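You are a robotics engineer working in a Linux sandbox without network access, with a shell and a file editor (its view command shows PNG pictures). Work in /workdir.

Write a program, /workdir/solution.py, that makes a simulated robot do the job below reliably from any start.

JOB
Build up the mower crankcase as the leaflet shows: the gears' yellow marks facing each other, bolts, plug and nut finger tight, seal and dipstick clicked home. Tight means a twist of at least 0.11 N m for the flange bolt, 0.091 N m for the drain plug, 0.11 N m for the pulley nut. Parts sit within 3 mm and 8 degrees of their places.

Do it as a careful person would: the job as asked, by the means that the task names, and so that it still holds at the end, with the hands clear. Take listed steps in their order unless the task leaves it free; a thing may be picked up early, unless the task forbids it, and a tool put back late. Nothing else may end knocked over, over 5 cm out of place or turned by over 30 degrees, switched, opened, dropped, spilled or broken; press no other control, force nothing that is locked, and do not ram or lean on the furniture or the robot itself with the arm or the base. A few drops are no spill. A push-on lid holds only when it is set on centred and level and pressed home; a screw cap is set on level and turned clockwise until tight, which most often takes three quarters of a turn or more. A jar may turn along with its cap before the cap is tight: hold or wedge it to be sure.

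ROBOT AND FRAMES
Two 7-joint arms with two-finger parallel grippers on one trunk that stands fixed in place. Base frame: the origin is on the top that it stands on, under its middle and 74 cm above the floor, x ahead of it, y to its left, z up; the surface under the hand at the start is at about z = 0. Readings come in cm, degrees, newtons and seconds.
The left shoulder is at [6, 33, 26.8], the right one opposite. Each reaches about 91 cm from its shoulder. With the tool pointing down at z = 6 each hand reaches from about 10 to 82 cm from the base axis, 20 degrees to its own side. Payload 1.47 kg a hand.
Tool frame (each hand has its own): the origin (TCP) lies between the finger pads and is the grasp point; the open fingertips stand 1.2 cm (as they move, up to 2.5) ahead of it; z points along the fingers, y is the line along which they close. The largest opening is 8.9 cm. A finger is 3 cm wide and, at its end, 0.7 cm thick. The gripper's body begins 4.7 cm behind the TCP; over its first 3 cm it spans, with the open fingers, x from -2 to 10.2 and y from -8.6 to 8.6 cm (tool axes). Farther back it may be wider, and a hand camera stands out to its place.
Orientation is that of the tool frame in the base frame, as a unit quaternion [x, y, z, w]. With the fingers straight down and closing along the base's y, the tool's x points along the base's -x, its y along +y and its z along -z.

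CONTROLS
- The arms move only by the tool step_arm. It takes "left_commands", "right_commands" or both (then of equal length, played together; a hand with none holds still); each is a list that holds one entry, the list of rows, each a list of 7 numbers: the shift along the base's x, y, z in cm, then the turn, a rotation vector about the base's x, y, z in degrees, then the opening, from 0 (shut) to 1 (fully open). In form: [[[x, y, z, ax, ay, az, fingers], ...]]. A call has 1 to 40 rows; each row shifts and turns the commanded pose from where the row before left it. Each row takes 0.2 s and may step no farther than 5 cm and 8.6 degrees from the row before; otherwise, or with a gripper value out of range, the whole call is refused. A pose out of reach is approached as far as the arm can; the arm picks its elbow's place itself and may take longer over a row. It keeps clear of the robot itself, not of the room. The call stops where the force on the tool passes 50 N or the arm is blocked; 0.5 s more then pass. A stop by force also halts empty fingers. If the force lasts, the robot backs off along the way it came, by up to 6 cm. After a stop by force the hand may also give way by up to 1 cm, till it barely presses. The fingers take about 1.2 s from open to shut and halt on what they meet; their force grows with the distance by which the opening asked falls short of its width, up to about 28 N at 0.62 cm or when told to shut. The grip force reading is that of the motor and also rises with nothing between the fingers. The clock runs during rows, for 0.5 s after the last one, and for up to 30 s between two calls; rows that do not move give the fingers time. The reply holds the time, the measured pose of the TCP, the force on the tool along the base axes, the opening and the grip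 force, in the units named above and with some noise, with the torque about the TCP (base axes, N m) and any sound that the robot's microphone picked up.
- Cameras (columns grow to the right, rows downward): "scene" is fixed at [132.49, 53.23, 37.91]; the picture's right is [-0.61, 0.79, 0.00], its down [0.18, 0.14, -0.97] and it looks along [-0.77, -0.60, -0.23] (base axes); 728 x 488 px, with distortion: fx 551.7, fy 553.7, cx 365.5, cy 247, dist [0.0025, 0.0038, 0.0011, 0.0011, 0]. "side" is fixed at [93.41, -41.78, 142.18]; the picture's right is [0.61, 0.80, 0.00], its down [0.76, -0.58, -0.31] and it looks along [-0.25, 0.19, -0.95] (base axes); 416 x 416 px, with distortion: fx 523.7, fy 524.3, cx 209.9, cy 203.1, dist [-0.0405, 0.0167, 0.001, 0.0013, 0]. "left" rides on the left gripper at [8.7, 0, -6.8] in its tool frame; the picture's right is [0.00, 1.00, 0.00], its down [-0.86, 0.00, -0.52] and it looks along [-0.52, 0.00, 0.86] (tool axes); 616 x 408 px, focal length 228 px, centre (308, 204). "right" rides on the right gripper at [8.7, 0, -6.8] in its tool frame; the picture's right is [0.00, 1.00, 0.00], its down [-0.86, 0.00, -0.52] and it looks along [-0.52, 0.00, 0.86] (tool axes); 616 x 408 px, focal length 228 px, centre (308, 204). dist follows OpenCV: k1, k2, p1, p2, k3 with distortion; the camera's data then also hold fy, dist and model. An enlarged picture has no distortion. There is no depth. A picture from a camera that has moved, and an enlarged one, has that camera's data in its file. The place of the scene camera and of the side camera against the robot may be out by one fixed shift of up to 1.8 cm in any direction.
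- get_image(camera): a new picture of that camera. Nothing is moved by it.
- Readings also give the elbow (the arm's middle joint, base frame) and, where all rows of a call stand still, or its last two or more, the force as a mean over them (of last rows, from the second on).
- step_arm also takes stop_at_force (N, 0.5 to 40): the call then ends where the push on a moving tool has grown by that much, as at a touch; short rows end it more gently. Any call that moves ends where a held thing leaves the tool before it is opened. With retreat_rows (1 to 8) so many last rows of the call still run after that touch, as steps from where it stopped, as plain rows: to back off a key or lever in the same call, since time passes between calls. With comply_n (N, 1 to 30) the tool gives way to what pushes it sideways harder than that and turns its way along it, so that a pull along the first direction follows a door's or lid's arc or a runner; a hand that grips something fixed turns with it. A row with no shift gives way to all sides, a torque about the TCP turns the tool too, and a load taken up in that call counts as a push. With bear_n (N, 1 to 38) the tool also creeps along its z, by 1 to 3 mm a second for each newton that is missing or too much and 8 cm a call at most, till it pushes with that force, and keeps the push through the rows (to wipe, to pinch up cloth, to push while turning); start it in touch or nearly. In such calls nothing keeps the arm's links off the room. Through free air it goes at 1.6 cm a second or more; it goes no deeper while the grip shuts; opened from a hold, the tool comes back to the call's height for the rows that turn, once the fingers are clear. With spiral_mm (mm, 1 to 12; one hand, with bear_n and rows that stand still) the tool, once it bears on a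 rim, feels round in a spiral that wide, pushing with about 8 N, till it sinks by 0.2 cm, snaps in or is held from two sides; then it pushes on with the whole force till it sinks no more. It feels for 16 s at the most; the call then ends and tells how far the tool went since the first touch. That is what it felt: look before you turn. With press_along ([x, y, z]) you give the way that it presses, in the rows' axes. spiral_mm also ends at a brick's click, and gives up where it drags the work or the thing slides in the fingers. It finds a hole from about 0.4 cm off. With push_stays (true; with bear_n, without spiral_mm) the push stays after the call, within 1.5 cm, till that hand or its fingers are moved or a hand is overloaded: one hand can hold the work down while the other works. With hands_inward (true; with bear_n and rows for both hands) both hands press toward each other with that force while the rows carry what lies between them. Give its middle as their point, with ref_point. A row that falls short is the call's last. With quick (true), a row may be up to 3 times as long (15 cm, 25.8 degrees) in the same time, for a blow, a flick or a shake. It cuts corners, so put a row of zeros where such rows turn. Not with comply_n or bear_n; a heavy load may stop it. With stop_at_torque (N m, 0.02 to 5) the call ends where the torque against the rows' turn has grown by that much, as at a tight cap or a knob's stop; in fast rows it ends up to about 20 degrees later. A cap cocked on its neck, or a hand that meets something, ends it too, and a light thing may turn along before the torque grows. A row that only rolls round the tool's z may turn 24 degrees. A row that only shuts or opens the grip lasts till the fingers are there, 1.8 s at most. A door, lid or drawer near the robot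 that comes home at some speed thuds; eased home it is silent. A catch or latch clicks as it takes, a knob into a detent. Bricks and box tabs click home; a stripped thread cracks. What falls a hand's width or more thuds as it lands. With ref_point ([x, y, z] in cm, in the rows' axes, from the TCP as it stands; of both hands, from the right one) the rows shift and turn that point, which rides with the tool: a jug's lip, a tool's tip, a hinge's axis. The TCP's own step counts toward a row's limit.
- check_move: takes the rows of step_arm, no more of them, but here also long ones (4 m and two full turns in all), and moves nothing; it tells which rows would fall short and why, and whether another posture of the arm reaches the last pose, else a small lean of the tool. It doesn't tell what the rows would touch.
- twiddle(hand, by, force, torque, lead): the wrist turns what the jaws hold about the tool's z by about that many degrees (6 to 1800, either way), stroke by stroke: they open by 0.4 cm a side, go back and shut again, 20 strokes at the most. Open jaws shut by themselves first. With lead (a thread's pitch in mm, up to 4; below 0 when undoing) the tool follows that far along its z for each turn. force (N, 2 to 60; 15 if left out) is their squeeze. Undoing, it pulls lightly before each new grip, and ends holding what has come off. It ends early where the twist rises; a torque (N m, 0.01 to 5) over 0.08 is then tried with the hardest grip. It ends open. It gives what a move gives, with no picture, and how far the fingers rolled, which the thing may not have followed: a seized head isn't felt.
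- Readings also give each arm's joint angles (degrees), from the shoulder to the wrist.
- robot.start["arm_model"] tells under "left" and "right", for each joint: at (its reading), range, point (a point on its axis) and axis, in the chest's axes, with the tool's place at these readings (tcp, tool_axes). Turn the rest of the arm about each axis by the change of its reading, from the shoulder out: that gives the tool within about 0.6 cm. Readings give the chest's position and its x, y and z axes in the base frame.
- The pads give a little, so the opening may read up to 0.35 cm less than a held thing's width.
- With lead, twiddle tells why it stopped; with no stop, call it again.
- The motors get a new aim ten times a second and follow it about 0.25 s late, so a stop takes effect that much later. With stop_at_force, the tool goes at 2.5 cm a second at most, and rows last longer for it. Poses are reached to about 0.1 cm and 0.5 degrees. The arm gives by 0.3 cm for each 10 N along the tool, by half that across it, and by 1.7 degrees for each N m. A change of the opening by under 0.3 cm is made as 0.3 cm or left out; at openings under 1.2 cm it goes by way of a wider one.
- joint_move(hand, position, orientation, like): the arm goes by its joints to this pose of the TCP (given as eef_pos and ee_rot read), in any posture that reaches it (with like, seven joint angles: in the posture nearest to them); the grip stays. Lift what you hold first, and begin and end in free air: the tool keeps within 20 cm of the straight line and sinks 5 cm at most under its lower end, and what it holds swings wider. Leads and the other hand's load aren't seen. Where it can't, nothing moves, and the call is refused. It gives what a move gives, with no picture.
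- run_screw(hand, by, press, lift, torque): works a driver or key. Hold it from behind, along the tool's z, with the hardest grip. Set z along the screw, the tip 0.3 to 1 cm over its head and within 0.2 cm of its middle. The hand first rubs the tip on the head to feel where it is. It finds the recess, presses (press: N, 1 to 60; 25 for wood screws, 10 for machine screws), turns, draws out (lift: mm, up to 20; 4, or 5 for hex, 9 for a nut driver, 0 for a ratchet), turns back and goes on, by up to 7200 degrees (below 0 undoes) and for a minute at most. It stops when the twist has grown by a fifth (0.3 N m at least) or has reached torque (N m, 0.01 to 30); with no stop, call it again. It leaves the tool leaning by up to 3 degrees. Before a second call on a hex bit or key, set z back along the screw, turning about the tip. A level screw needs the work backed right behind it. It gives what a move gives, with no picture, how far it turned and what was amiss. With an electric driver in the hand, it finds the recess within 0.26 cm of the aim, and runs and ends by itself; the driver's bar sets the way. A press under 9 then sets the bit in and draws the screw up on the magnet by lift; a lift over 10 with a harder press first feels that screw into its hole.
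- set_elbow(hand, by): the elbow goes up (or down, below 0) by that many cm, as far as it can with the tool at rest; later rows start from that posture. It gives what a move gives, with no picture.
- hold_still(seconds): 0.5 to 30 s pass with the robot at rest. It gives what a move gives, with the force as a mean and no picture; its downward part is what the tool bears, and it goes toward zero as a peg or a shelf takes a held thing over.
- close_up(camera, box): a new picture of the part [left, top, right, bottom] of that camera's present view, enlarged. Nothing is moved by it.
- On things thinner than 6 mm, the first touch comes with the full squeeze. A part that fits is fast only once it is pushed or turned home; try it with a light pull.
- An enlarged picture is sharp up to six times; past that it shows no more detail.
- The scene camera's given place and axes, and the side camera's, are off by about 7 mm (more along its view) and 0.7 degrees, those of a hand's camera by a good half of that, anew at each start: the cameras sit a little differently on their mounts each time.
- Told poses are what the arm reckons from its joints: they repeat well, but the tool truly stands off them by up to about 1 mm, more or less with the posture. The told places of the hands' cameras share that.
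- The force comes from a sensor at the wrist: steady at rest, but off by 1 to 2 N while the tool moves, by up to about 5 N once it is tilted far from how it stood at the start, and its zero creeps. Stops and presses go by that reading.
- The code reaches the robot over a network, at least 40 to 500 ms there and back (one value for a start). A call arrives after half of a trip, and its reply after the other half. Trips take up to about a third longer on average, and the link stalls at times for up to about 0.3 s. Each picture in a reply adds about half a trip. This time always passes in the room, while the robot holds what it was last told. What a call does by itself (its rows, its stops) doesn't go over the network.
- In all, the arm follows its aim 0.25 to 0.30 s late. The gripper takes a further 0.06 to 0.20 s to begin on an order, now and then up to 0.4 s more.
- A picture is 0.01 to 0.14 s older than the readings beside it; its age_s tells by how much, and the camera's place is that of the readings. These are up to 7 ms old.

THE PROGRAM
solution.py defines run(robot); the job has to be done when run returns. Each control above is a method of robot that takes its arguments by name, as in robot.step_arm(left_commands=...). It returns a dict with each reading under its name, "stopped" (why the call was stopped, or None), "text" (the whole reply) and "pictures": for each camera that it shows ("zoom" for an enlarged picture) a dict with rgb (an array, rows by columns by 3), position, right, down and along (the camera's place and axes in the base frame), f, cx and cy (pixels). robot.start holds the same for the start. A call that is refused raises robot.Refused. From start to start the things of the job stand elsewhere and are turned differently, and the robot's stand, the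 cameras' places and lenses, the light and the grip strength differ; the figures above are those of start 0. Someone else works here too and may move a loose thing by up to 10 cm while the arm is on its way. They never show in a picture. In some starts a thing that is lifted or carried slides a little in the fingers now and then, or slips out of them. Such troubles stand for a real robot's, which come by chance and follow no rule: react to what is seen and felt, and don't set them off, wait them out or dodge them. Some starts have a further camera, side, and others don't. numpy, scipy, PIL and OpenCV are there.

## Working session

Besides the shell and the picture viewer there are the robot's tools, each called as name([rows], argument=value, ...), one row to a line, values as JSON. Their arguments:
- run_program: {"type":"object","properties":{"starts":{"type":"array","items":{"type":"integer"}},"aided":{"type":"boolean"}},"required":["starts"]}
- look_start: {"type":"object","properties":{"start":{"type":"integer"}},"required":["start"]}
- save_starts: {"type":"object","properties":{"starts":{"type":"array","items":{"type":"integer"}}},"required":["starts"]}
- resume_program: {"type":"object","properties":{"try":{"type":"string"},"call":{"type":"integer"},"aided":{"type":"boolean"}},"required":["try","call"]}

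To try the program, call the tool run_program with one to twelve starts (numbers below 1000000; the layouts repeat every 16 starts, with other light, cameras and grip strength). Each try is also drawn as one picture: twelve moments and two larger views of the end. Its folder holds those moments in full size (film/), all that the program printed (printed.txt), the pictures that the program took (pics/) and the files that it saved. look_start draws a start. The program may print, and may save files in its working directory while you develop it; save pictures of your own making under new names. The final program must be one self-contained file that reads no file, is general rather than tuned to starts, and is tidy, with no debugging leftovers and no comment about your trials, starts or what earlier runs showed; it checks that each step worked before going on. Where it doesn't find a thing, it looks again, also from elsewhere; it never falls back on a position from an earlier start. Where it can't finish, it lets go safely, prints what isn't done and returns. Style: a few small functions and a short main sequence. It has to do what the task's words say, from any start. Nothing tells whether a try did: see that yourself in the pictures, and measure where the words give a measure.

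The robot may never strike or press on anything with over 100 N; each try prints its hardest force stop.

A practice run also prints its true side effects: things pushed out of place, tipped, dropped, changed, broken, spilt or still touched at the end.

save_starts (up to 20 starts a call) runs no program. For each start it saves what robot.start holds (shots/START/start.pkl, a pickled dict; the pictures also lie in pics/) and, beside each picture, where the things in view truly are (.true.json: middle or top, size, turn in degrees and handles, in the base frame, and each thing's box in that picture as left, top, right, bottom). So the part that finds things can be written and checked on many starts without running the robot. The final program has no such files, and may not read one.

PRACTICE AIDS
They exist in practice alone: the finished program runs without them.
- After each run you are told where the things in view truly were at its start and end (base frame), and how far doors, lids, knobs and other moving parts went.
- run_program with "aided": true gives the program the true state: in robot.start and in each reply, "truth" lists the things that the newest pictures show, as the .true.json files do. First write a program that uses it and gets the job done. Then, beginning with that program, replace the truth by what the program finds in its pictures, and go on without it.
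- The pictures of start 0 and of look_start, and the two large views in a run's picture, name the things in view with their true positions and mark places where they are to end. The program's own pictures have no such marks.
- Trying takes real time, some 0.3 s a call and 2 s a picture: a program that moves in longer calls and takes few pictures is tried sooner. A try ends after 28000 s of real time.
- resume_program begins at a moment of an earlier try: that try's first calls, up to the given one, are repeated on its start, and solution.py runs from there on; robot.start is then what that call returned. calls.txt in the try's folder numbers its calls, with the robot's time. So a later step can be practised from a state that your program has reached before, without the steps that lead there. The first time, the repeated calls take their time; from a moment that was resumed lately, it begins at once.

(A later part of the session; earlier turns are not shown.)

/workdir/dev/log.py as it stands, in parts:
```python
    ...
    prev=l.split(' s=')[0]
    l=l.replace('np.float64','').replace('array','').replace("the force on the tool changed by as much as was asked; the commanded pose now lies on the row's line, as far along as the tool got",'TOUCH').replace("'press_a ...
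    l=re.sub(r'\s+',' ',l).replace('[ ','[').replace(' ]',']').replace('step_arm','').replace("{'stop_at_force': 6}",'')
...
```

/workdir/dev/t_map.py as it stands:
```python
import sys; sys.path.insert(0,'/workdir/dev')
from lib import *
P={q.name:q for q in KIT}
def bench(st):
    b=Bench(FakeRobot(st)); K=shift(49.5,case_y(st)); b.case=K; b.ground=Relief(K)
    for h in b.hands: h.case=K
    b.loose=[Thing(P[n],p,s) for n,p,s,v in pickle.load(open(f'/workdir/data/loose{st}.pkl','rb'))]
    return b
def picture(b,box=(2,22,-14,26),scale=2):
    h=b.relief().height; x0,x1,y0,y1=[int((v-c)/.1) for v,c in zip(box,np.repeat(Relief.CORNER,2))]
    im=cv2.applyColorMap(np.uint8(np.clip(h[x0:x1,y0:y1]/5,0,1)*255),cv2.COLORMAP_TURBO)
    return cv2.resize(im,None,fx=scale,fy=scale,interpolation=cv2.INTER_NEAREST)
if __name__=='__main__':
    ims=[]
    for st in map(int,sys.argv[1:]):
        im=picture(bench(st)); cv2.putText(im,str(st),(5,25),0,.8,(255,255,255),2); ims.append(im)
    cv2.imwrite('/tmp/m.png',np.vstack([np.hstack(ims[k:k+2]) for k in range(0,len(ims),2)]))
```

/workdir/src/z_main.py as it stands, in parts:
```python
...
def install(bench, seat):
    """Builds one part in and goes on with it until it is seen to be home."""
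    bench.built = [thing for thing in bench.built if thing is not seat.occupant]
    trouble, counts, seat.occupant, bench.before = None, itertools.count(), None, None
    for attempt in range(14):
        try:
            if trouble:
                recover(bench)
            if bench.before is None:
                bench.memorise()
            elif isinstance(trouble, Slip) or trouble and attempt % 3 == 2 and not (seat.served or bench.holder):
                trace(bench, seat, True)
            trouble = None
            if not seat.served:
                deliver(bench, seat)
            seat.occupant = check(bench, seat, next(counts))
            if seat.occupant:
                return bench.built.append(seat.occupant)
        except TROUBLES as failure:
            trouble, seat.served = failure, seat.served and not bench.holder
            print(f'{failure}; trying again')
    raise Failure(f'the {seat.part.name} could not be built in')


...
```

```bash
cd /workdir && for s in 38 39; do grep -E "^(STEP|GAVE|FAIL| DROP| FALLEN| EXAMINE| SHOVE | LAY| inspect| pick| PRESS )" runs/025_start$s/out.txt | sed 's/  */ /g; s/np.float64//; s/array//; s/; trying again//' | cut -c1-150 | sed -n '/^STEP 14/,$p'; done
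```

```text
STEP 14 seal call 307 t 550.5
 inspect seal [63.39 51.15 0.96 35.81 90.32 90.08] -> ('seal', ([63.37, 51.15, 0.84, 34.13, 89.82, 90.37]), (0.72))
 pick seal left tool [ 63.37 52.75 3.2 145.87 -90.18 90.37] in part [ 0. 0. 2.85 180. 180. -0. ] width 3.20 opening 4.60 cost 0.00 j [-30. 55. 0. 70. 
 DROP seal [ -9.01 0.25 19.88 5.33 85.23 -29.58]
FAIL the seal was dropped 
 FALLEN seal [-8.86 -0.25 8.23]
 inspect seal [40.63 9.74 8.23 0. 0. 0. ] -> ('seal', ([ 40.59, 10.5 , 8.33, 0. , -34.44, -149.41]), 0.81)
 pick seal right tool [ 40.59 10.5 11.19 180. 145.56 15.59] in part [ 0. 0. 2.85 180. -15. 165. ] width 3.20 opening 4.60 cost 0.00 j [ 52. 24. 0. 106
 EXAMINE seal (([ -0.01, 0.05, 0.73, 14.34, -125.7 , 0.5 ]), 0.7, 'misfit', 2.85, False)
 PRESS (40, 40)
 EXAMINE seal (([ 0. , 0.03, 0.02, 2.31, -22. , 0.13]), 0.7, 'misfit', 0.31, True)
STEP 15 dipstick call 414 t 766.3
 inspect dipstick [ 47.82 26.69 1.53 89.77 -132.03 -133.17] -> ('dipstick', ([ 47.62, 26.47, 2.04, 89.76, -132.17, -128.95]), (0.65))
 inspect bolt? [49.1 26.87 0. 0. 0. 0. ] -> ('bolt', ([ 48.45, 24.88, 1.36, 78.61, 72.68, 149.99]), (0.5))
 pick dipstick left tool [ 45.6 25.55 4.22 152.02 -1.58 54.76] in part [ -2.17 -0.88 2.04 108. 21.99 -158.01] width 0.40 opening 1.80 cost 0.91 j [ 21
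 DROP dipstick [-9.95 -5.17 15.17 7.58 11.18 30.08]
FAIL the dipstick was dropped 
 FALLEN dipstick None
 inspect dipstick [ 33.45 -8.45 2.14 93.18 -1.76 177.38] -> ('dipstick', ([ 33.48, -8.52, 2.03, 90.22, -2.36, 164.74]), (0.66))
 pick dipstick right tool [ 35.18 -8.59 3.59 180. 177.59 -2.36] in part [ -1.57 0. 1.69 89.78 -0.05 179.95] width 0.37 opening 1.77 cost 0.41 j [ 40. 
 LAY DOWN dipstick
 inspect dipstick [ 42.03 25.56 1.93 88.97 150.2 122.91] -> ('dipstick', ([ 41.93, 25.61, 2.05, 89.86, 150.23, 75.07]), (0.71))
 pick dipstick left tool [ 40.35 26.51 3.96 171.14 -29.77 -29.77] in part [ -1.9 -0.02 1.82 99. 0.53 -179.47] width 0.40 opening 1.80 cost 0.45 j [ 11
 EXAMINE dipstick (([-0.04, -0.06, 0.06, 0.57, 76.46, -0.01]), 0.63, 'misfit', 0.22, False)
 PRESS (40, 40)
 EXAMINE dipstick (([-0.07, -0.03, -0. , 0.76, 4. , -0.01]), 0.68, 'misfit', 0.15, True)
STEP 16 drain plug call 588 t 1081.6
 inspect drain plug [ 63.88 44.68 1.46 1.33 -103.69 53.7 ] -> ('drain plug', ([63.86, 44.63, 0.87, 0. , 99.81, 46.08]), (0.75))
 pick drain plug left tool [ 63.86 44.63 4.62 180. -80.19 -13.92] in part [ 0. 0. 3.75 180. 120. -60. ] width 1.60 opening 3.00 cost 0.00 j [-11. 36. 
 DROP drain plug [ 1.76 9.97 14.92 15.23 -65.25 30.21]
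FAIL the drain plug was dropped 
 FALLEN drain plug None
 inspect drain plug [ 50.01 22.84 1.65 40.49 -64.95 18.08] -> ('drain plug', ([ 50.36, 20.95, 2.77, 124.16, 99.55, -170.31]), (0.46))
 pick drain plug left tool [ 50.64 21.58 4.98 144.57 -97.88 -80.45] in part [ -0.39 2.15 -0.77 90. -79.74 -79.74] width 0.94 opening 1.84 cost 1.10 j 
 EXAMINE drain plug (([ -0.04, 0.05, 0.4 , 0.44, -95.25, -0.33]), 0.78, 'misfit', 1.6, True)
 EXAMINE drain plug (([ -0.01, 0.06, 0.43, 1.53, -93.25, -0.43]), 0.77, 'misfit', 1.71, True)
 EXAMINE drain plug (([ -0.02, 0.04, 0.41, 0.83, -94.86, -0.44]), 0.77, 'misfit', 1.63, True)
 EXAMINE drain plug (([ 0.01, 0.04, 0.41, 0.1 , 84.61, 59.65]), 0.81, 'misfit', 1.65, True)
 EXAMINE drain plug (([ -0.03, 0.01, 0.38, 0.26, 101.06, 0.26]), 0.79, 'misfit', 1.51, True)
 EXAMINE drain plug (([ 0.06, 0.03, 0.42, 0.33, 93.3 , -0.07]), 0.76, 'misfit', 1.68, True)
 EXAMINE drain plug (([ -0.03, 0.03, 0.39, 0.21, -96.33, -0.03]), 0.78, 'misfit', 1.55, True)
 EXAMINE drain plug (([ -0.03, 0.02, 0.38, 0.13, 155.73, 0.05]), 0.79, 'misfit', 1.53, True)
 EXAMINE drain plug (([ -0.01, 0.07, 0.36, 2.12, -123.04, -0.4 ]), 0.76, 'misfit', 1.43, True)
 EXAMINE drain plug (([ 0. , 0.02, 0.44, 0.15, 136.95, 59.4 ]), 0.8, 'misfit', 1.77, True)
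 EXAMINE drain plug (([ -0.03, 0.02, 0.41, 0.25, -109.59, -0.37]), 0.78, 'misfit', 1.62, True)
 EXAMINE drain plug (([ 0.04, -0.01, 0.44, 0.41, -6.04, 0.25]), 0.79, 'misfit', 1.75, True)
 EXAMINE drain plug (([ -0.03, 0.03, 0.37, 0.16, -88.78, -0.24]), 0.77, 'misfit', 1.47, True)
GAVE UP Failure('the drain plug could not be built in')
STEP 17 pulley call 899 t 1603.1
 inspect pulley [ 58.83 31.66 1. 0.43 -20.27 -60.04] -> ('pulley', ([ 58.84, 31.71, 0.93, 0. , 127.18, -59.89]), (0.69))
 pick pulley left tool [ 58.84 31.71 3.27 180. -52.82 0.11] in part [ 0. 0. 2.35 180. -120. 60. ] width 5.40 opening 6.80 cost 0.00 j [ 1. 28. 0. 115.
 DROP pulley [ -8.94 -1.11 19.89 3.87 -120.13 0.01]
FAIL the pulley was dropped 
 FALLEN pulley [-8.8 -1.54 8.25]
 inspect pulley [40.68 8.45 8.25 0. 0. 0. ] -> ('pulley', ([ 40.45, 8.89, 8.29, 0. , -102.38, -5.68]), 0.7)
 pick pulley left tool [ 40.45 8.89 10.63 180. 77.62 -35.68] in part [ 0. 0. 2.35 180. 150. -30. ] width 5.40 opening 5.90 cost 0.00 j [ 35. 2. 0. 137
 EXAMINE pulley (([-0.03, 0. , -0.05, 1.46, 81.25, 0.01]), 0.81, 'misfit', 0.33, True)
STEP 18 pulley washer call 989 t 1776.1
 inspect pulley washer [ 54.37 42.98 1.42 0.33 -20.94 -0.01] -> ('pulley washer', ([ 54.33, 42.94, 1.88, 0. , -82.61, -0.25]), (0.76))
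 pick pulley washer left tool [ 54.33 42.94 4.15 180. 97.39 -0.25] in part [ 0. 0. 2.27 180. 180. -0. ] width 2.96 opening 4.36 cost 0.00 j [-12. 21. 
 DROP pulley washer [ 1.35 8.07 20.53 3.02 -100.39 -29.78]
FAIL the pulley washer was dropped 
 FALLEN pulley washer [ 1.94 7.69 11.22]
 inspect pulley washer [55.33 52.32 1.17 68.1 1.51 -0.44] -> None
 inspect pulley washer [51.43 17.67 11.22 0. 0. 0. ] -> ('pulley washer', ([ 50.81, 18.16, 11.35, 0. , -75.99, -31.28]), 0.79)
 pick pulley washer left tool [ 50.81 18.16 13.62 180. 104.01 -61.28] in part [ 0. 0. 2.27 180. 150. -30. ] width 2.96 opening 4.36 cost 0.00 j [ 18. 
 EXAMINE pulley washer (([-0.05, -0.03, -0.09, 0.24, 13.46, -0.01]), 0.82, 'misfit', 0.35, True)
STEP 19 nut call 1080 t 1942.2
 inspect bolt? [57.08 14.43 0. 0. 0. 0. ] -> None
 inspect bolt? [57.05 5.23 0. 0. 0. 0. ] -> None
 inspect bolt? [48.04 -1.04 0. 0. 0. 0. ] -> None
 inspect bolt? [60.52 19.29 0. 0. 0. 0. ] -> ('bolt', ([58.32, 19.39, 1.31, 78.7 , -1.69, 75.73]), (0.46))
 inspect bolt? [64.67 15.25 0. 0. 0. 0. ] -> ('bolt', ([ 62.74, 14.26, 1.31, 78.76, 28.31, 105.4 ]), (0.45))
 inspect bolt? [67.21 24.75 0. 0. 0. 0. ] -> ('bolt', ([ 69.41, 25.69, 0.32, 78.06, -154.71, -112.22]), (0.58))
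 inspect bolt? [31.81 15.87 0. 0. 0. 0. ] -> None
 inspect bolt? [53.08 -1.05 0. 0. 0. 0. ] -> None
 inspect bolt? [41.95 1.69 0. 0. 0. 0. ] -> None
 inspect bolt? [41.95 15.37 0. 0. 0. 0. ] -> None
 inspect bolt? [49.23 27.23 0. 0. 0. 0. ] -> ('bolt', ([ 48.48, 24.87, 1.38, 78.29, 72.36, 149.35]), (0.5))
 inspect bolt? [31.96 21.07 0. 0. 0. 0. ] -> None
 FALLEN nut None
 inspect bolt? [55.5 52.07 0. 0. 0. 0. ] -> ('nut', ([ 55.39, 52.14, 0.02, 4.34, 114.53, 113.47]), (0.46))
 pick nut left tool [ 55.45 52.97 2.58 180. -96.01 84.53] in part [ 0.55 -0.39 2.61 175.66 1.06 -29.01] width 1.91 opening 2.81 cost 1.06 j [-22. 29. 
 LAY DOWN nut
 inspect nut [ 47.07 -7.09 1.01 0.7 -133.29 27.15] -> ('nut', ([ 47.15, -7.17, 1.1 , 0. , 156.75, 88. ]), (0.5))
 pick nut left tool [ 47.15 -7.17 3.9 180. -23.25 -32. ] in part [ 0. 0. 2.8 180. 60. -120. ] width 1.64 opening 3.04 cost 0.00 j [ 44. 34. 0. 103. -0
 DROP nut [ -1.45 -14.47 20.43 9.67 161.6 89.84]
FAIL the nut was dropped 
 FALLEN nut None
 inspect bolt? [ 50.41 -10.15 0. 0. 0. 0. ] -> ('nut', ([ 50.42, -10.18, 0.97, 0.74, -83.24, -5.21]), (0.58))
 pick nut left tool [ 50.42 -10.22 3.77 179.26 96.76 -65.21] in part [ 0. 0. 2.8 180. 120. -60. ] width 1.64 opening 3.04 cost 0.00 j [ 44. 42. 0. 88.
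 EXAMINE nut (([ 0.01, 0.04, 0.9 , 1.15, -102.18, 29.44]), 0.76, 'misfit', 3.61, True)
 EXAMINE nut (([ -0.01, 0.05, 0.85, 1.28, -93.26, 29.47]), 0.76, 'misfit', 3.41, True)
 EXAMINE nut (([ -0.02, 0.04, 0.88, 1.01, -107.42, 29.19]), 0.74, 'misfit', 3.51, True)
 EXAMINE nut (([ -0.01, 0.03, 0.95, 1.45, -106.37, 29.05]), 0.76, 'misfit', 3.78, True)
 EXAMINE nut (([ 0.04, 0.02, 0.88, 0.59, 103.47, 29.59]), 0.75, 'misfit', 3.51, True)
 EXAMINE nut (([ -0.02, 0.03, 0.89, 1.6 , -93.31, 29.2 ]), 0.78, 'misfit', 3.57, True)
 EXAMINE nut (([ 0.05, 0. , 0.89, 1.42, -15.93, 29.62]), 0.7, 'misfit', 3.56, True)
 EXAMINE nut (([ -0.01, 0.04, 0.89, 0.99, -125.5 , 29.5 ]), 0.76, 'misfit', 3.56, True)
 EXAMINE nut (([ 0. , 0.02, 0.95, 0.62, 155.7 , 28.68]), 0.74, 'misfit', 3.79, True)
 EXAMINE nut (([ -0.01, 0.03, 0.92, 1.11, -96.4 , 29.07]), 0.75, 'misfit', 3.69, True)
 EXAMINE nut (([ 0.04, -0. , 0.98, 0.63, 77.05, 29.72]), 0.75, 'misfit', 3.91, True)
 EXAMINE nut (([ 0.01, 0.02, 0.91, 0.49, -137.08, 28.8 ]), 0.74, 'misfit', 3.64, True)
 EXAMINE nut (([ 0.03, -0. , 0.91, 2.85, -25.45, 30.28]), 0.7, 'misfit', 3.65, True)
GAVE UP Failure('the nut could not be built in')
STEP 14 seal call 269 t 592.9
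 inspect seal [62.83 51.2 0.64 36.25 89.5 75. ] -> ('seal', ([ 62.78, 51.18, 0.8 , 34.42, 89.85, 105.17]), (0.69))
 pick seal left tool [ 62.79 52.79 3.15 145.58 -90.15 69.2 ] in part [ 0. 0. 2.85 180. 150. -30. ] width 3.20 opening 4.60 cost 0.00 j [-30. 54. 0. 72
 DROP seal [ -8.43 1.2 19.34 10.63 -171.16 30.12]
FAIL the seal was dropped 
 FALLEN seal [-7.96 0.13 8.23]
 inspect seal [ 41.09 13.71 2.18 62.81 -51.2 -45.12] -> None
 inspect seal [41.54 10.13 8.23 0. 0. 0. ] -> ('seal', ([41.2 , 11.1 , 8.29, 0. , -2.22, 0.9 ]), 0.75)
 pick seal right tool [ 41.2 11.1 11.14 180. 177.78 15.9 ] in part [ 0. 0. 2.85 180. -165. 15. ] width 3.20 opening 4.10 cost 0.00 j [ 51. 25. 0. 103.
 EXAMINE seal (([ 0.04, 0.03, 0.22, 0.98, -43.17, -0.19]), 0.69, 'misfit', 0.87, False)
 PRESS (40, 40)
 EXAMINE seal (([ 0.02, 0.05, 0.09, 1.62, -32.72, 0.03]), 0.66, 'misfit', 0.37, True)
STEP 15 dipstick call 385 t 843.8
 inspect dipstick [ 32.66 29.53 1.54 90.07 -68.64 118.66] -> ('dipstick', ([ 32.77, 29.76, 1.97, 88.79, -68.83, -69.45]), (0.67))
 pick dipstick left tool [ 33.67 28.32 3.83 169.93 -152.02 111.17] in part [-1.83 0.32 1.7 90. -9.99 -9.99] width 0.40 opening 1.30 cost 0.52 j [ 7. -
 DROP dipstick [ -0.3 -5.78 13.82 2.54 -46.43 60.1 ]
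FAIL the dipstick was dropped 
 FALLEN dipstick None
 inspect dipstick [ 40.46 -7.96 1.94 92.48 76.51 -103.54] -> ('dipstick', ([ 40.41, -7.85, 1.95, 90.06, 76.38, -94.92]), (0.64))
 pick dipstick left tool [ 40.81 -6.2 3.6 179.94 -103.62 -103.62] in part [-1.66 -0. 1.7 90. 0.01 0.01] width 0.40 opening 1.80 cost 0.31 j [ 48. 26. 
 EXAMINE dipstick (([-0.02, -0.04, 0.08, 0.31, 56.26, -0.02]), 0.63, 'misfit', 0.32, False)
 PRESS (40, 40)
 EXAMINE dipstick (([ 0.01, -0.05, -0.05, 0.18, 69.83, -0.03]), 0.66, 'misfit', 0.19, True)
STEP 16 drain plug call 531 t 1149.0
 inspect drain plug [ 64.31 45.7 3.15 160.09 -42.37 -176.69] -> ('drain plug', ([ 64.59, 45.47, 0.91, 0. , -33.02, 44.68]), (0.71))
 pick drain plug left tool [ 64.59 45.47 4.66 180. 146.98 -15.32] in part [ 0. 0. 3.75 180. 120. -60. ] width 1.60 opening 3.00 cost 0.00 j [-12. 37. 
 DROP drain plug [ 1.94 7.02 15.89 13.25 73. 29.23]
FAIL the drain plug was dropped 
 FALLEN drain plug None
 inspect drain plug [ 56.66 22.67 2.02 100.54 -156.17 -54.25] -> ('drain plug', ([ 56.61, 22.63, 2.14, 101.34, -156.72, -53.53]), (0.52))
 pick drain plug left tool [ 57.33 23.28 4.18 170.08 -59.91 21.55] in part [ -1.6 0.92 -1.3 80. -29.98 -29.98] width 0.94 opening 2.34 cost 1.04 j [ 9
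 EXAMINE drain plug (([ 0.06, -0.02, 0.39, 0.35, -116.09, 61.78]), 0.74, 'misfit', 1.55, True)
 EXAMINE drain plug (([ 0.06, 0.02, 0.42, 2.22, -92.05, 0.1 ]), 0.74, 'misfit', 1.67, True)
 EXAMINE drain plug (([ 0.05, -0.01, 0.4 , 0.45, -99.8 , 0.96]), 0.75, 'misfit', 1.59, True)
 EXAMINE drain plug (([ 0.07, -0.01, 0.42, 0.11, 154.66, 1.97]), 0.76, 'misfit', 1.68, True)
 EXAMINE drain plug (([ 0.1 , -0. , 0.48, 0.54, -144.68, 1.88]), 0.74, 'misfit', 1.91, True)
 EXAMINE drain plug (([ 0.12, -0.05, 0.41, 0.6 , 95.45, 2.6 ]), 0.73, 'misfit', 1.66, True)
 EXAMINE drain plug (([ 0.06, -0.01, 0.45, 0.56, -117.25, 1.99]), 0.74, 'misfit', 1.82, True)
 EXAMINE drain plug (([ 0.06, -0. , 0.44, 0.43, -119.93, 2.15]), 0.75, 'misfit', 1.77, True)
 EXAMINE drain plug (([ 0.06, 0.02, 0.45, 1.42, -101.28, 0.28]), 0.75, 'misfit', 1.78, True)
 EXAMINE drain plug (([ 0.08, 0.01, 0.34, 0.1 , -18.22, 2.2 ]), 0.76, 'misfit', 1.36, True)
 EXAMINE drain plug (([ 0.06, -0.02, 0.43, 0.4 , -151.45, 2.27]), 0.74, 'misfit', 1.71, True)
 EXAMINE drain plug (([ 0.12, -0.01, 0.42, 0.52, -9.57, 2.93]), 0.74, 'misfit', 1.67, True)
GAVE UP Timeout()
STEP 17 pulley call 826 t 1710.5
 inspect pulley [46.15 31.59 0.82 0.59 74.79 2.03] -> ('pulley', ([46.11, 31.62, 1. , 0. , 63.45, -0.06]), (0.72))
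 pick pulley left tool [ 46.11 31.62 3.35 180. -116.55 -15.06] in part [ 0. 0. 2.35 180. 165. -15. ] width 5.40 opening 6.80 cost 0.00 j [ 2. 9. 0. 14
 DROP pulley [ -5.85 -1.75 19.14 3.39 -47.5 -0.16]
FAIL the pulley was dropped 
 FALLEN pulley None
 FALLEN pulley None
 FALLEN pulley None
 FALLEN pulley None
FAIL the pulley is nowhere to be seen 
 FALLEN pulley None
 FALLEN pulley None
GAVE UP Timeout()
STEP 18 pulley washer call 1050 t 2279.2
 inspect pulley washer [54.36 42.93 1.44 2.49 28.28 -0.04] -> ('pulley washer', ([ 54.38, 42.97, 1.89, 0. , -104.38, -0.08]), (0.72))
 pick pulley washer left tool [ 54.38 42.97 4.16 180. 75.62 14.92] in part [ 0. 0. 2.27 180. -165. 15. ] width 2.96 opening 4.36 cost 0.00 j [-12. 21.
 DROP pulley washer [ 0.12 1.42 21.11 10.06 35.48 -30.61]
FAIL the pulley washer was dropped 
 FALLEN pulley washer [ 0.39 1.2 11.29]
 inspect pulley washer [ 46.74 20.89 2.32 91.14 89.83 -89.44] -> None
 inspect pulley washer [49.89 11.21 11.29 0. 0. 0. ] -> ('pulley washer', ([49.7 , 11.2 , 12.18, 35.31, 84.66, 88.91]), 0.7)
 pick pulley washer left tool [ 49.83 12.56 14.12 144.69 -95.34 88.91] in part [ 0. 0. 2.37 180. 180. -0. ] width 2.96 opening 4.36 cost 0.30 j [ 12. 
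 EXAMINE pulley washer (([ 0.06, 0. , -0.08, 0.7 , -57.42, -0.02]), 0.68, 'misfit', 0.32, True)
STEP 19 nut call 1147 t 2484.7
 inspect bolt? [48.78 48.76 0. 0. 0. 0. ] -> ('nut', ([ 48.87, 48.7 , 1.05, 4.65, -170.77, 7.96]), (0.6))
 pick nut left tool [ 48.65 48.67 3.84 175.35 9.23 7.96] in part [ 0. 0. 2.8 180. 180. -0. ] width 1.64 opening 3.04 cost 0.00 j [-20. 14. 0. 136. 2. 
 DROP nut [ -8.16 1.9 20.62 5.7 102.32 -29.93]
FAIL the nut was dropped 
 FALLEN nut None
 inspect bolt? [30.11 15.87 0. 0. 0. 0. ] -> None
 inspect bolt? [62.68 15.55 0. 0. 0. 0. ] -> ('bolt', ([ 64.49, 16.54, 1.35, 78.35, -152.09, -170.96]), (0.49))
 inspect bolt? [51.61 26.62 0. 0. 0. 0. ] -> ('bolt', ([ 51.57, 28.52, 1.33, 77.98, -88.5 , -13.91]), (0.42))
 inspect bolt? [41.97 16.35 0. 0. 0. 0. ] -> None
 inspect bolt? [62.37 29. 0. 0. 0. 0. ] -> ('bolt', ([ 62.26, 28.57, 1.12, 0. , -37.96, 59.39]), (0.53))
 inspect bolt? [51.13 21.07 0. 0. 0. 0. ] -> None
 inspect bolt? [64.12 6.28 0. 0. 0. 0. ] -> ('bolt', ([ 62.51, 7.81, 2.48, 103.78, -41.18, 51.84]), (0.46))
 inspect bolt? [47.43 21.14 0. 0. 0. 0. ] -> None
 inspect bolt? [57. 4.71 0. 0. 0. 0. ] -> None
 inspect bolt? [31.2 8.59 0. 0. 0. 0. ] -> None
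 FALLEN nut None
 inspect bolt? [62.63 15.54 0. 0. 0. 0. ] -> ('bolt', ([ 64.49, 16.53, 1.36, 78.28, -152.11, -170.23]), (0.49))
 inspect bolt? [41.92 16.9 0. 0. 0. 0. ] -> None
 inspect bolt? [51.51 26.68 0. 0. 0. 0. ] -> ('bolt', ([ 51.5 , 28.55, 1.42, 78.13, -88.32, -12.88]), (0.45))
 inspect bolt? [56.12 18.71 0. 0. 0. 0. ] -> None
 inspect bolt? [27.76 19.28 0. 0. 0. 0. ] -> None
 inspect bolt? [45.15 21.13 0. 0. 0. 0. ] -> None
 inspect bolt? [56.95 2.6 0. 0. 0. 0. ] -> None
 inspect bolt? [52.89 21.07 0. 0. 0. 0. ] -> None
 inspect bolt? [62.55 29.2 0. 0. 0. 0. ] -> ('bolt', ([62.3 , 28.51, 1.23, 0. , 53.71, 60.64]), (0.59))
 inspect bolt? [48.56 21.08 0. 0. 0. 0. ] -> None
 inspect bolt? [64.09 6.31 0. 0. 0. 0. ] -> ('bolt', ([ 62.5 , 7.8 , 2.46, 103.6 , -41.2 , 85.2 ]), (0.46))
 inspect bolt? [27.21 13.2 0. 0. 0. 0. ] -> None
GAVE UP Timeout()
```

```bash
cd /workdir && python3 dev/log.py 025_start0 0 -v -w210 | sed -n '/fingers met something/,$p' | grep -v "survey\|overview" | head -50; cat dev/views.py; cat /tmp/hard.py
```

```text
FAIL the fingers met something on the way to the crank gear; trying again 
 #173 t=359 r [6] call2<recover p=[55.48 -23.08 9.02] f=[-0.1 0.2 -0.3] g=4.29 j=[12. 17. -1. 86.] w=475 
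 #174 t=360 l [1] call2<grip p=[43.97 47.97 30.04] f=[-0.1 -0.3 -0.2] g=1.95 j=[-20. -14. -1. -21.] w=475 
 #176 t=365 r [2] call2<go p=[44.02 -47.98 29.97] f=[-0.2 0.4 -0.6] g=4.29 j=[-20. -14. -1. -21.] w=478 
 #178 t=370 l [2] call2<go p=[41.42 -9.98 30.03] f=[-0.1 -0.3 -0.2] g=1.95 j=[52. 8. 4. 60.] w=482 
 FALLEN crank gear None
 #180 t=372 l [5] call2<go p=[53.4 0.99 32.03] f=[0. -0.2 0.1] g=1.95 j=[40. 8. -3. 40.] w=484 
 #181 t=374 l [2] call2<go p=[53.45 1.05 32.] f=[-0.1 -0.2 -0.2] g=1.95 j=[40. 8. -3. 40.] w=485 
 #184 t=377 l [2] call2<go p=[34.44 1. 31.99] f=[0.1 -0.2 -0.3] g=1.95 j=[52. -17. 2. 58.] w=487 
 #187 t=381 l [2] call2<go p=[34.45 25. 32.01] f=[0.1 -0.5 -0.3] g=1.95 j=[18. -49. 1. 20.] w=491 
 #190 t=385 l [2] call2<go p=[52.43 25.02 31.96] f=[0.1 -0.5 -0.3] g=1.95 j=[11. -13. -0. 12.] w=494 
 #193 t=390 l [2] call2<go p=[44. 48.01 29.98] f=[0. -0.3 -0.3] g=1.95 j=[-21. -14. -0. -21.] w=498 
 #195 t=394 r [2] call2<go p=[53.44 -20.96 31.99] f=[0.1 0.4 -0.1] g=4.29 j=[15. -9. 1. 18.] w=501 
 #198 t=397 r [2] call2<go p=[34.44 -20.99 31.97] f=[0.2 0.3 -0.1] g=4.29 j=[26. -46. 1. 29.] w=504 
 #201 t=401 r [2] call2<go p=[34.51 -44.96 31.98] f=[-0.4 0.5 -0.2] g=4.29 j=[-28. -46. 0. -29.] w=506 
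 #204 t=406 r [2] call2<go p=[52.44 -44.98 31.96] f=[-0.2 0.5 0.] g=4.29 j=[-16. -11. -0. -18.] w=509 
 SURVEY cover[-6,39] gasket[-8,-27] pulley[-7,21] governor[-3,-41] seal[8,38] pulley w[5,33] governor[12,-14] camshaft[6,-26] drain pl[15,34] dipstick[-9,14] bearing[14,-39] crank ge[6,-13] bolt?[11,-8] bolt?[1
 #207 t=439 r [2] call2<go p=[47.59 -23.13 9.62] f=[0. 0.7 -0.3] g=4.29 j=[8. -0. 6. 18.] w=581 
 #209 t=440 r [2] call2<go p=[47.57 -23.11 13.58] f=[-0.2 0.2 0.] g=4.29 j=[8. -6. 6. 17.] w=582 
 #211 t=443 r [2] call2<go p=[55.46 -23.09 10.94] f=[0.1 0.7 -0.3] g=4.29 j=[11. 15. 0. 11.] w=584 
 inspect crank gear [55.24 -23.33 1.18 22.39 42.82 0.04] -> ('crank gear', ([55.58, -23.06, 1.02, 0. , -165.5 , 0.93]), (0.43))
 pick crank gear right tool [55.58 -23.06 4.69 180. 14.5 -44.07] in part [0. 0. 3.67 180. 135. -45.] width 2.90 opening 4.30 cost 0.30 j [11. 22. 0. 120. -0. 37. 55.]
 #213 t=450 r [1] call2<grip p=[55.46 -23.09 10.96] f=[0. 0.5 -0.1] g=4.29 j=[11. 15. 0. 11.] w=596 
 #214 t=451 r [1] call2<go p=[55.43 -23.1 14.22] f=[-0.7 0.2 -0.7] g=4.29 j=[11. 12. 0. 11.] w=597 
 #216 t=455 r [3] call2<go p=[55.54 -23.04 8.18] f=[-0.2 0.4 -0.3] g=4.29 j=[11. 18. 0. 55.] w=599 
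 #218 t=458 r [9]  call2<feel p=[55.54 -23.1 4.67] f=[-0.4 0.3 -0.3] g=4.29 j=[11. 22. 0. 56.] w=602 
 #219 t=459 r [1] call2<grip p=[55.7 -23.04 4.99] f=[-1.5 -0.1 5.2] g=3.0 j=[11. 22. 0. 56.] w=605 
 #220 t=461 r [7] call2<go p=[55.59 -23.06 8.72] f=[-0.3 0.2 -0.8] g=2.97 j=[11. 17. 0. 56.] w=610 
 #222 t=464 r [4] call2<go p=[55.48 -23.07 22.67] f=[-0.4 0.4 -1.2] g=2.97 j=[11. 6. 0. 56.] w=614 
 #223 t=465 r [4] call2<go p=[49.5 -11.7 22.67] f=[-0.3 0.2 -1.4] g=2.97 j=[20. 5. 7. 69.] w=617 
 #224 t=466 r [2] call2<go p=[49.51 -11.69 22.12] f=[0. 0.2 -0.9] g=2.97 j=[20. 5. 7. 69.] w=619 
 #227 t=468 r [3]  call2<feel p=[49.46 -11.76 21.32] f=[-0.1 0.4 -1.3] g=2.97 j=[20. 6. 7. 69.] w=623 
 #228 t=471 r [18]  call2<feel p=[49.44 -11.81 18.13] f=[-1.1 -0.6 -1.3] g=2.97 j=[20. 8. 7. 69.] w=628 row 10 (right): TOUCH
 #229 t=472 r [12]  call2<feel p=[49.48 -11.81 18.1] f=[-0.3 0.3 -1.3] g=2.97 j=[20. 8. 7. 69.] w=632 row 3 (right): TOUCH
 LOWER from [49.45 -11.93 14.12 0.11 73.92 0.02] to 8.64
 #230 t=475 r [29] {'stop_at_force': 5} call2<feel p=[49.39 -11.81 16.68] f=[-1.2 -1.4 -0.8] g=2.97 j=[20. 8. 7. 69.] w=640 row 10 (right): TOUCH
 #231 t=479 r [3] {'bear_n': 8, 'spiral_mm': 3, } call2<lower p=[49.29 -11.93 14.6] f=[-0.1 0.5 0.6] g=2.97 j=[19. 8. 7. 69.] w=658 the right tool went since the first touch: [-0.14, -0.16, -2.06] row 3 (right)
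 #232 t=481 r [11]  call2<feel p=[49.29 -11.93 14.62] f=[-0.4 0.4 0.2] g=2.97 j=[19. 8. 7. 69.] w=663 row 3 (right): TOUCH
 #233 t=486 r  call2<lower p=[49.33 -11.88 14.7] stopped SLIP the crank gear slipped out of the fingers False
FAIL the crank gear slipped out of the fingers; trying again 
 #234 t=488 r [6] call2<recover p=[49.1 -11.68 17.53] f=[7.2 8.2 -18.7] g=1.49 j=[19. 6. 7. 68.] w=686 
 #235 t=489 l [1] call2<grip p=[44.01 48. 29.97] f=[0.2 -0.1 -0.4] g=1.95 j=[-21. -14. -0. -21.] w=690 
 #236 t=490 r [1] call2<go p=[49.31 -11.75 18.16] f=[10.9 2.8 -6.4] g=0.96 j=[19. 6. 7. 68.] w=694 row 1 (right): the force on the tool passed its limit at 50 N 
FAIL the right arm stopped: row 1 (right): the force on the tool passed its limit at 50 N ; trying again 
 #237 t=492 r [6] call2<recover p=[48.91 -11.71 22.3] f=[0.2 0.3 -0.4] g=0.0 j=[19. 3. 7. 68.] w=699 row 6 (right): the held thing left the tool; the commanded pose is now the measured one
 #239 t=496 r [2] call2<go p=[44. -48.06 29.97] f=[-0.5 0.6 -0.1] g=0.0 j=[-21. -14. -1. -21.] w=702 
 #242 t=502 l [2] call2<go p=[45.46 -18.66 18.11] f=[-0.1 -0.1 -0.3] g=1.95 j=[56. 44. 0. 118.] w=706 
 #244 t=504 l [2] call2<go p=[45.47 -18.65 22.07] f=[0.3 -0.2 -0.4] g=1.95 j=[56. 44. -0. 117.] w=708 
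 #246 t=506 l [2] call2<go p=[49.43 -11.77 19.45] f=[0.1 0. -0.1] g=1.95 j=[45. 32. 2. 106.] w=709 
 EXAMINE crank gear (([0.04, -0.07, -0.1 , 0.64, -68.74, -3.83]), 0.68, 'misfit', 0.38, True)
import sys; sys.path.insert(0,'/workdir/dev')
from lib import *
# views.py cols width RUN:n,n,.. ...  (n with trailing '-' = no overlay)
PARTS={p.name:p.shape for p in KIT}; PARTS['case']=CASE
cols,w=int(sys.argv[1]),int(sys.argv[2]); ims=[]; labels=[]
for a in sys.argv[3:]:
    run,ns=a.split(':'); R=records(run)
    for n in ns.split(','):
        k=int(n.rstrip('-')); v=toview([r for r in R if r['kind']=='view' and r['number']==k][0])
        F=[r for r in R if r['kind']=='fit' and k in r['views']]
        items=[] if n.endswith('-') or not F else [(lambda f:(PARTS[f['name']],f['pose']))(max(F,key=lambda f:f['score']))]
        ims.append(fitbox(draw(v,items,2 if w>700 else 1),w,w)); labels.append(f'{run.split("start")[1]}:{k} {v.who.split("<")[0]}')
montage(ims,cols,'/tmp/m.png',labels=labels)
import sys; sys.path.insert(0,'/workdir/dev')
from t_map import *
exec(open('/workdir/src/j_building.py').read())
def state(run,step):
    st=int(run.split('start')[1]); R=records(run); r=[r for r in R if r['kind']=='state' and r['step']==step][0]
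    b=Bench(FakeRobot(st)); b.case=r['case']; b.ground=Relief(b.case)
    for h,(cam,case,wood,aim,op) in zip(b.hands,r['hands']): h.camera,h.case,h.wood=cam,case,wood
    b.loose,b.built=[[Thing(P[n],p,s) for n,p,s,v in g] for g in r['things']]
    return b,R
def report(b,seat,t):
    t0=time.process_time(); W=sorted(ways_to_get(b,seat,t),key=lambda w:w[0])
    seen=set()
    for w in W:
        k=(w[1].__name__,id(w[2]))
        if k not in seen and w[0]<np.inf:
            seen.add(k); print('   ',round(w[0],2),w[1].__name__,w[2].part.name,w[3].name, show(w[2].pose@w[4].tool) if w[1] is not shove else (show(w[4]),(w[5]-w[4])[:2,3].round(1)), getattr(w[4],'width',''))
    print('   cpu',round(time.process_time()-t0,1))
if __name__=='__main__':
    b,R=state('023_start37',13)
    for t in b.loose: print(t.part.name,show(t.pose),t.middle.round(1))
    I=[r for r in R if r['kind']=='fit' and r['who']=='inspect' and r['name']=='bolt']
    for r in I[-12:]: print(show(r['pose']))
    b,R=state('023_start47',1)
    I=[r for r in R if r['kind']=='fit' and r['who']=='inspect' and r['name']=='camshaft']
    for r in I: print(show(r['pose']))
```

```bash
cd /workdir && cat dev/lib.py dev/t_map.py | head -90; for a in "0 1" "3 5" "39 17" "39 19"; do set -- $a; echo "== $a"; sed -n "/^STEP $2 /,/^GAVE/p" runs/025_start$1/out.txt | grep -E "view .*(survey|overview)" | head -10 | awk '{printf "%s:%s ", $2, substr($3,1,8)}'; echo; done
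```

```text
"""dev: loads src/*.py into one namespace and adds drawing helpers"""
import glob, os, sys, pickle, json, time
from util import *
for _f in sorted(glob.glob('/workdir/src/[a-y]_*.py')):
    exec(compile(open(_f).read(), _f, 'exec'))
def told(p):
    R=np.array([p['right'],p['down'],p['along']]).T
    u,_,v=np.linalg.svd(R)
    return frame(p['position'],u@v)
def draw(view,items,scale=2,gamma=.8,box=None):
    im=cv2.resize((255*(view.rgb[...,::-1]/255.)**gamma).astype('u1'),None,fx=scale,fy=scale,interpolation=cv2.INTER_CUBIC)
    for k,(shape,pose) in enumerate(items):
        pts,px,n=view.trace(shape,pose)
        if not len(px): continue
        c=view.contrast(px[:,None],n)[:,0]
        for p,cc in zip(px,c):
            cv2.circle(im,tuple(np.int32(((p+.5)*scale-.5)*8)),8,(0,255,0) if cc>.35 else (0,0,255),-1,cv2.LINE_AA,3)
    if box is not None:
        x0,y0,x1,y1=[int(max(b,0)*scale) for b in box]; im=im[y0:y1,x0:x1]
    return im
def show(pose): return np.r_[pose[:3,3],tilt(pose),heading(pose[:3,2]),heading(pose[:3,0])].round(3)
def crisp(shape,pose,views):
    c=[]
    for v in views:
        pts,px,n=v.trace(shape,pose)
        if len(px): c.append(v.contrast(px[:,None],n)[:,0]**2)
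    return np.concatenate(c).mean() if c else 0
def refine(make,g,cases,spread,keys=None,span=.06,rounds=2,n=7,searches=0):
    """cases: list of [views,pose]; scans each dimension"""
    for it in range(rounds):
        S=make(g)
        for c in cases: c[1]=fit(S,c[1],c[0],spread,searches=searches)[0]
        for k in keys or g:
            vals=g[k]+np.linspace(-span,span,n)
            sc=np.array([np.mean([crisp(S,T,v) for v,T in cases]) for S in (make({**g,k:x}) for x in vals)])
            i=int(np.argmax(sc)); x=vals[i]
            if 0<i<n-1: x+=(vals[1]-vals[0])*.5*(sc[i+1]-sc[i-1])/(2*sc[i]-sc[i-1]-sc[i+1]+1e-12)
            g[k]=round(float(x),3)
        span*=.6
    return g
def truth(st):
    T={}
    for f in glob.glob(f'/workdir/shots/{st}/pics/*.true.json'):
        for t in json.load(open(f))['things']: T[(t['name'],tuple(t['centre']))]=t
    return list(T.values())
def case_y(st): return [t for t in truth(st) if 'gasket' in t['name']][0]['centre'][1]+27.5
def calibrated(log,c,tags=('cal','case')):
    """views with calibrated poses; view.case is the case pose for that hand"""
    V=[]
    for p in log:
        tool=frame(p['pos'],p['R']); v=View(p,tool@CAMERA); v.tool=tool; v.tag=p['tag']; v.hand=p['hand']; V.append(v)
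    for hand in ('left','right'):
        cal=[v for v in V if v.hand==hand and v.tag in tags]
        cal=[v for v in cal if fit(CASE,shift(49.5,c),[v],(.8,.8,.8,.5,.5,.5),searches=2)[1]>.6]
        if len(cal)>=2: m,K,e=calibrate([(v.tool,v) for v in cal],shift(49.5,c))
        else: m,K,e=CAMERA,shift(49.5,c),-1
        for v in V:
            if v.hand==hand: v.pose=v.tool@m; v.case=K; v.mount=m; v.err=e
    return V
def survey(st): return calibrated(pickle.load(open(f'/workdir/data/survey{st}.pkl','rb')),case_y(st))
def aspic(v): return dict(rgb=v.rgb,position=v.pose[:3,3],right=v.pose[:3,0],down=v.pose[:3,1],along=v.pose[:3,2],f=v.f,cx=v.centre[0],cy=v.centre[1])
def circle_scan(cases,rs,zs):
    """cases: (view,pose of axis). mean contrast of circle (r,z)"""
    a=np.radians(np.arange(0,360,10.)); out=np.zeros((len(zs),len(rs)))
    R,Zz,A=np.meshgrid(rs,zs,a)
    P=np.stack([R*np.cos(A),R*np.sin(A),Zz],-1); T=np.stack([-np.sin(A),np.cos(A),0*A],-1)
    for v,pose in cases:
        px=v.project(carry(pose,P)); w=unit(v.project(carry(pose,P+.01*T))-px); n=(w[...,::-1]*[1,-1]).reshape(-1,2); px=px.reshape(-1,1,2)
        c=np.concatenate([v.contrast(px[i:i+30000],n[i:i+30000]) for i in range(0,len(px),30000)])
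        out+=(c.reshape(A.shape)**2).mean(-1)
    return out/len(cases)
def peaks(sc,rs,zs,n=8,size=(9,5)):
    m=(sc>=ndimage.maximum_filter(sc,size)); ij=np.argwhere(m); ij=ij[np.argsort(-sc[m])][:n]
    return sorted([(round(zs[i],2),round(rs[j],2),round(sc[i,j],2)) for i,j in ij])
def records(run):
    out=[]
    with open(f'/workdir/runs/{run}/views.pkl','rb') as f:
        while True:
            try: out.append(pickle.load(f))
            except EOFError: return out
def toview(r):
    v=View(dict(rgb=cv2.imdecode(r['png'],1),f=r['f'],cx=r['centre'][0]+.5,cy=r['centre'][1]+.5),r['pose'])
    v.blind=cv2.imdecode(r['blind'],0)
    for k in ('tool','gap','hand','case','wood','who','tag','number','call'): setattr(v,k,r[k])
    return v
def bgr(r): return cv2.imdecode(r['png'],1)[...,::-1]
def fitbox(im,w,h):
    s=min(w/im.shape[1],h/im.shape[0]); return cv2.resize(im,None,fx=s,fy=s,interpolation=cv2.INTER_AREA if s<1 else cv2.INTER_CUBIC)
class FakeRobot:
    def __init__(self,st): self.start=pickle.load(open(f'/workdir/shots/{st%16}/start.pkl','rb'))
== 0 1
61:overview 66:overview 67:survey<s 68:survey<s 69:survey<s 70:survey<s 71:survey<s 72:survey<s 73:survey<s 74:survey<s 
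== 3 5
268:overview 273:overview 274:survey<s 275:survey<s 276:survey<s 277:survey<s 278:survey<s 279:survey<s 280:survey<s 281:survey<s 
== 39 17
183:overview 188:overview 189:survey<s 190:survey<s 191:survey<s 192:survey<s 193:survey<s 194:survey<s 195:survey<s 196:survey<s 
== 39 19
271:overview 276:overview 277:survey<s 278:survey<s 279:survey<s 280:survey<s 281:survey<s 282:survey<s 283:survey<s 284:survey<s 
```

View /workdir/runs/025_start39/film.png

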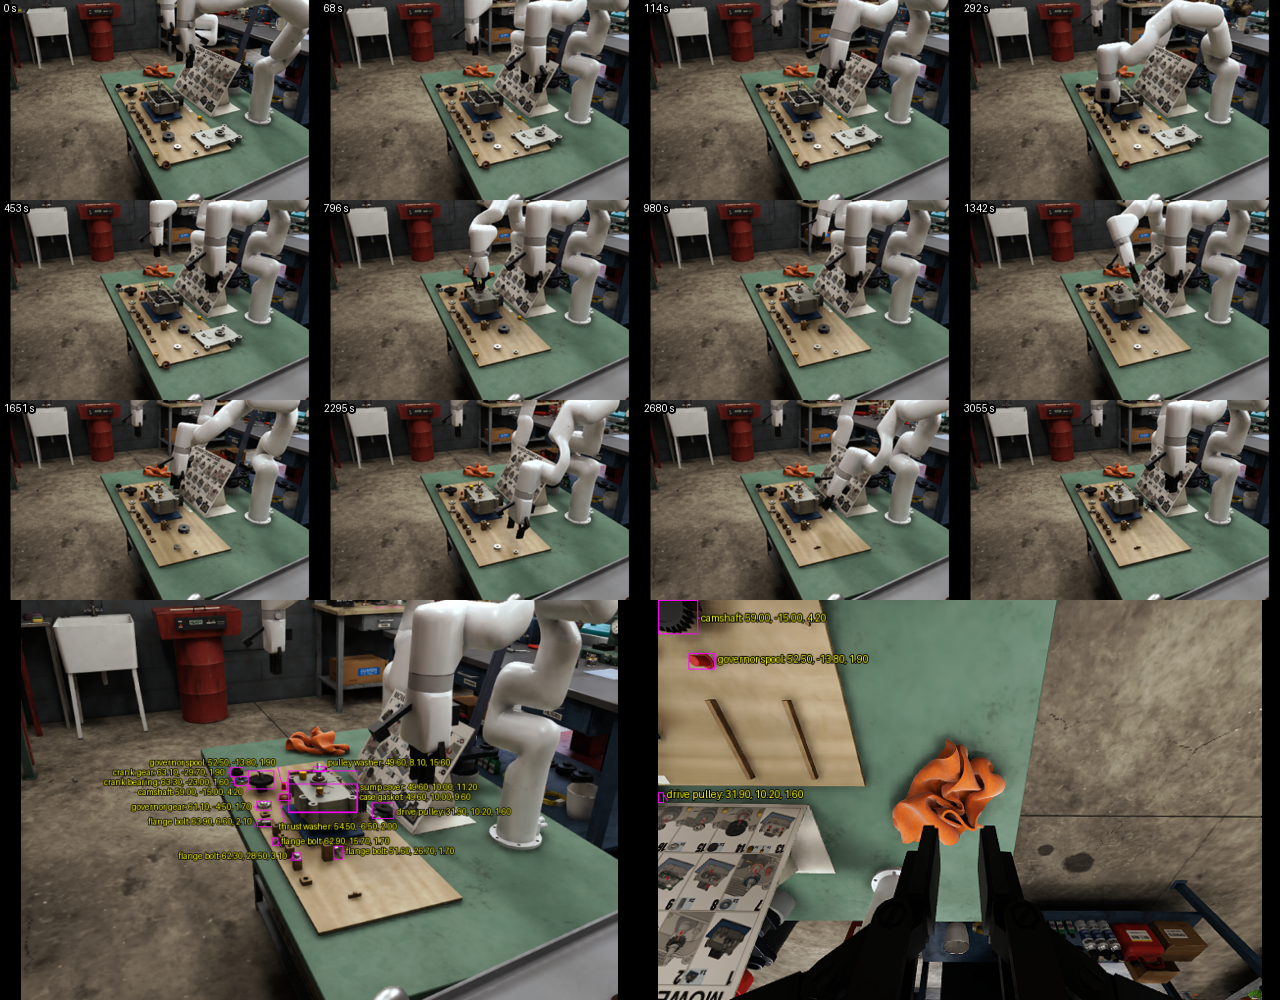

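```bash
cd /workdir && python3 dev/views.py 3 520 025_start39:188-,190-,194-,282-,278- 025_start0:68-,69-,72- 025_start3:274-,275-,278-,279-
```

```text
(no output)
```

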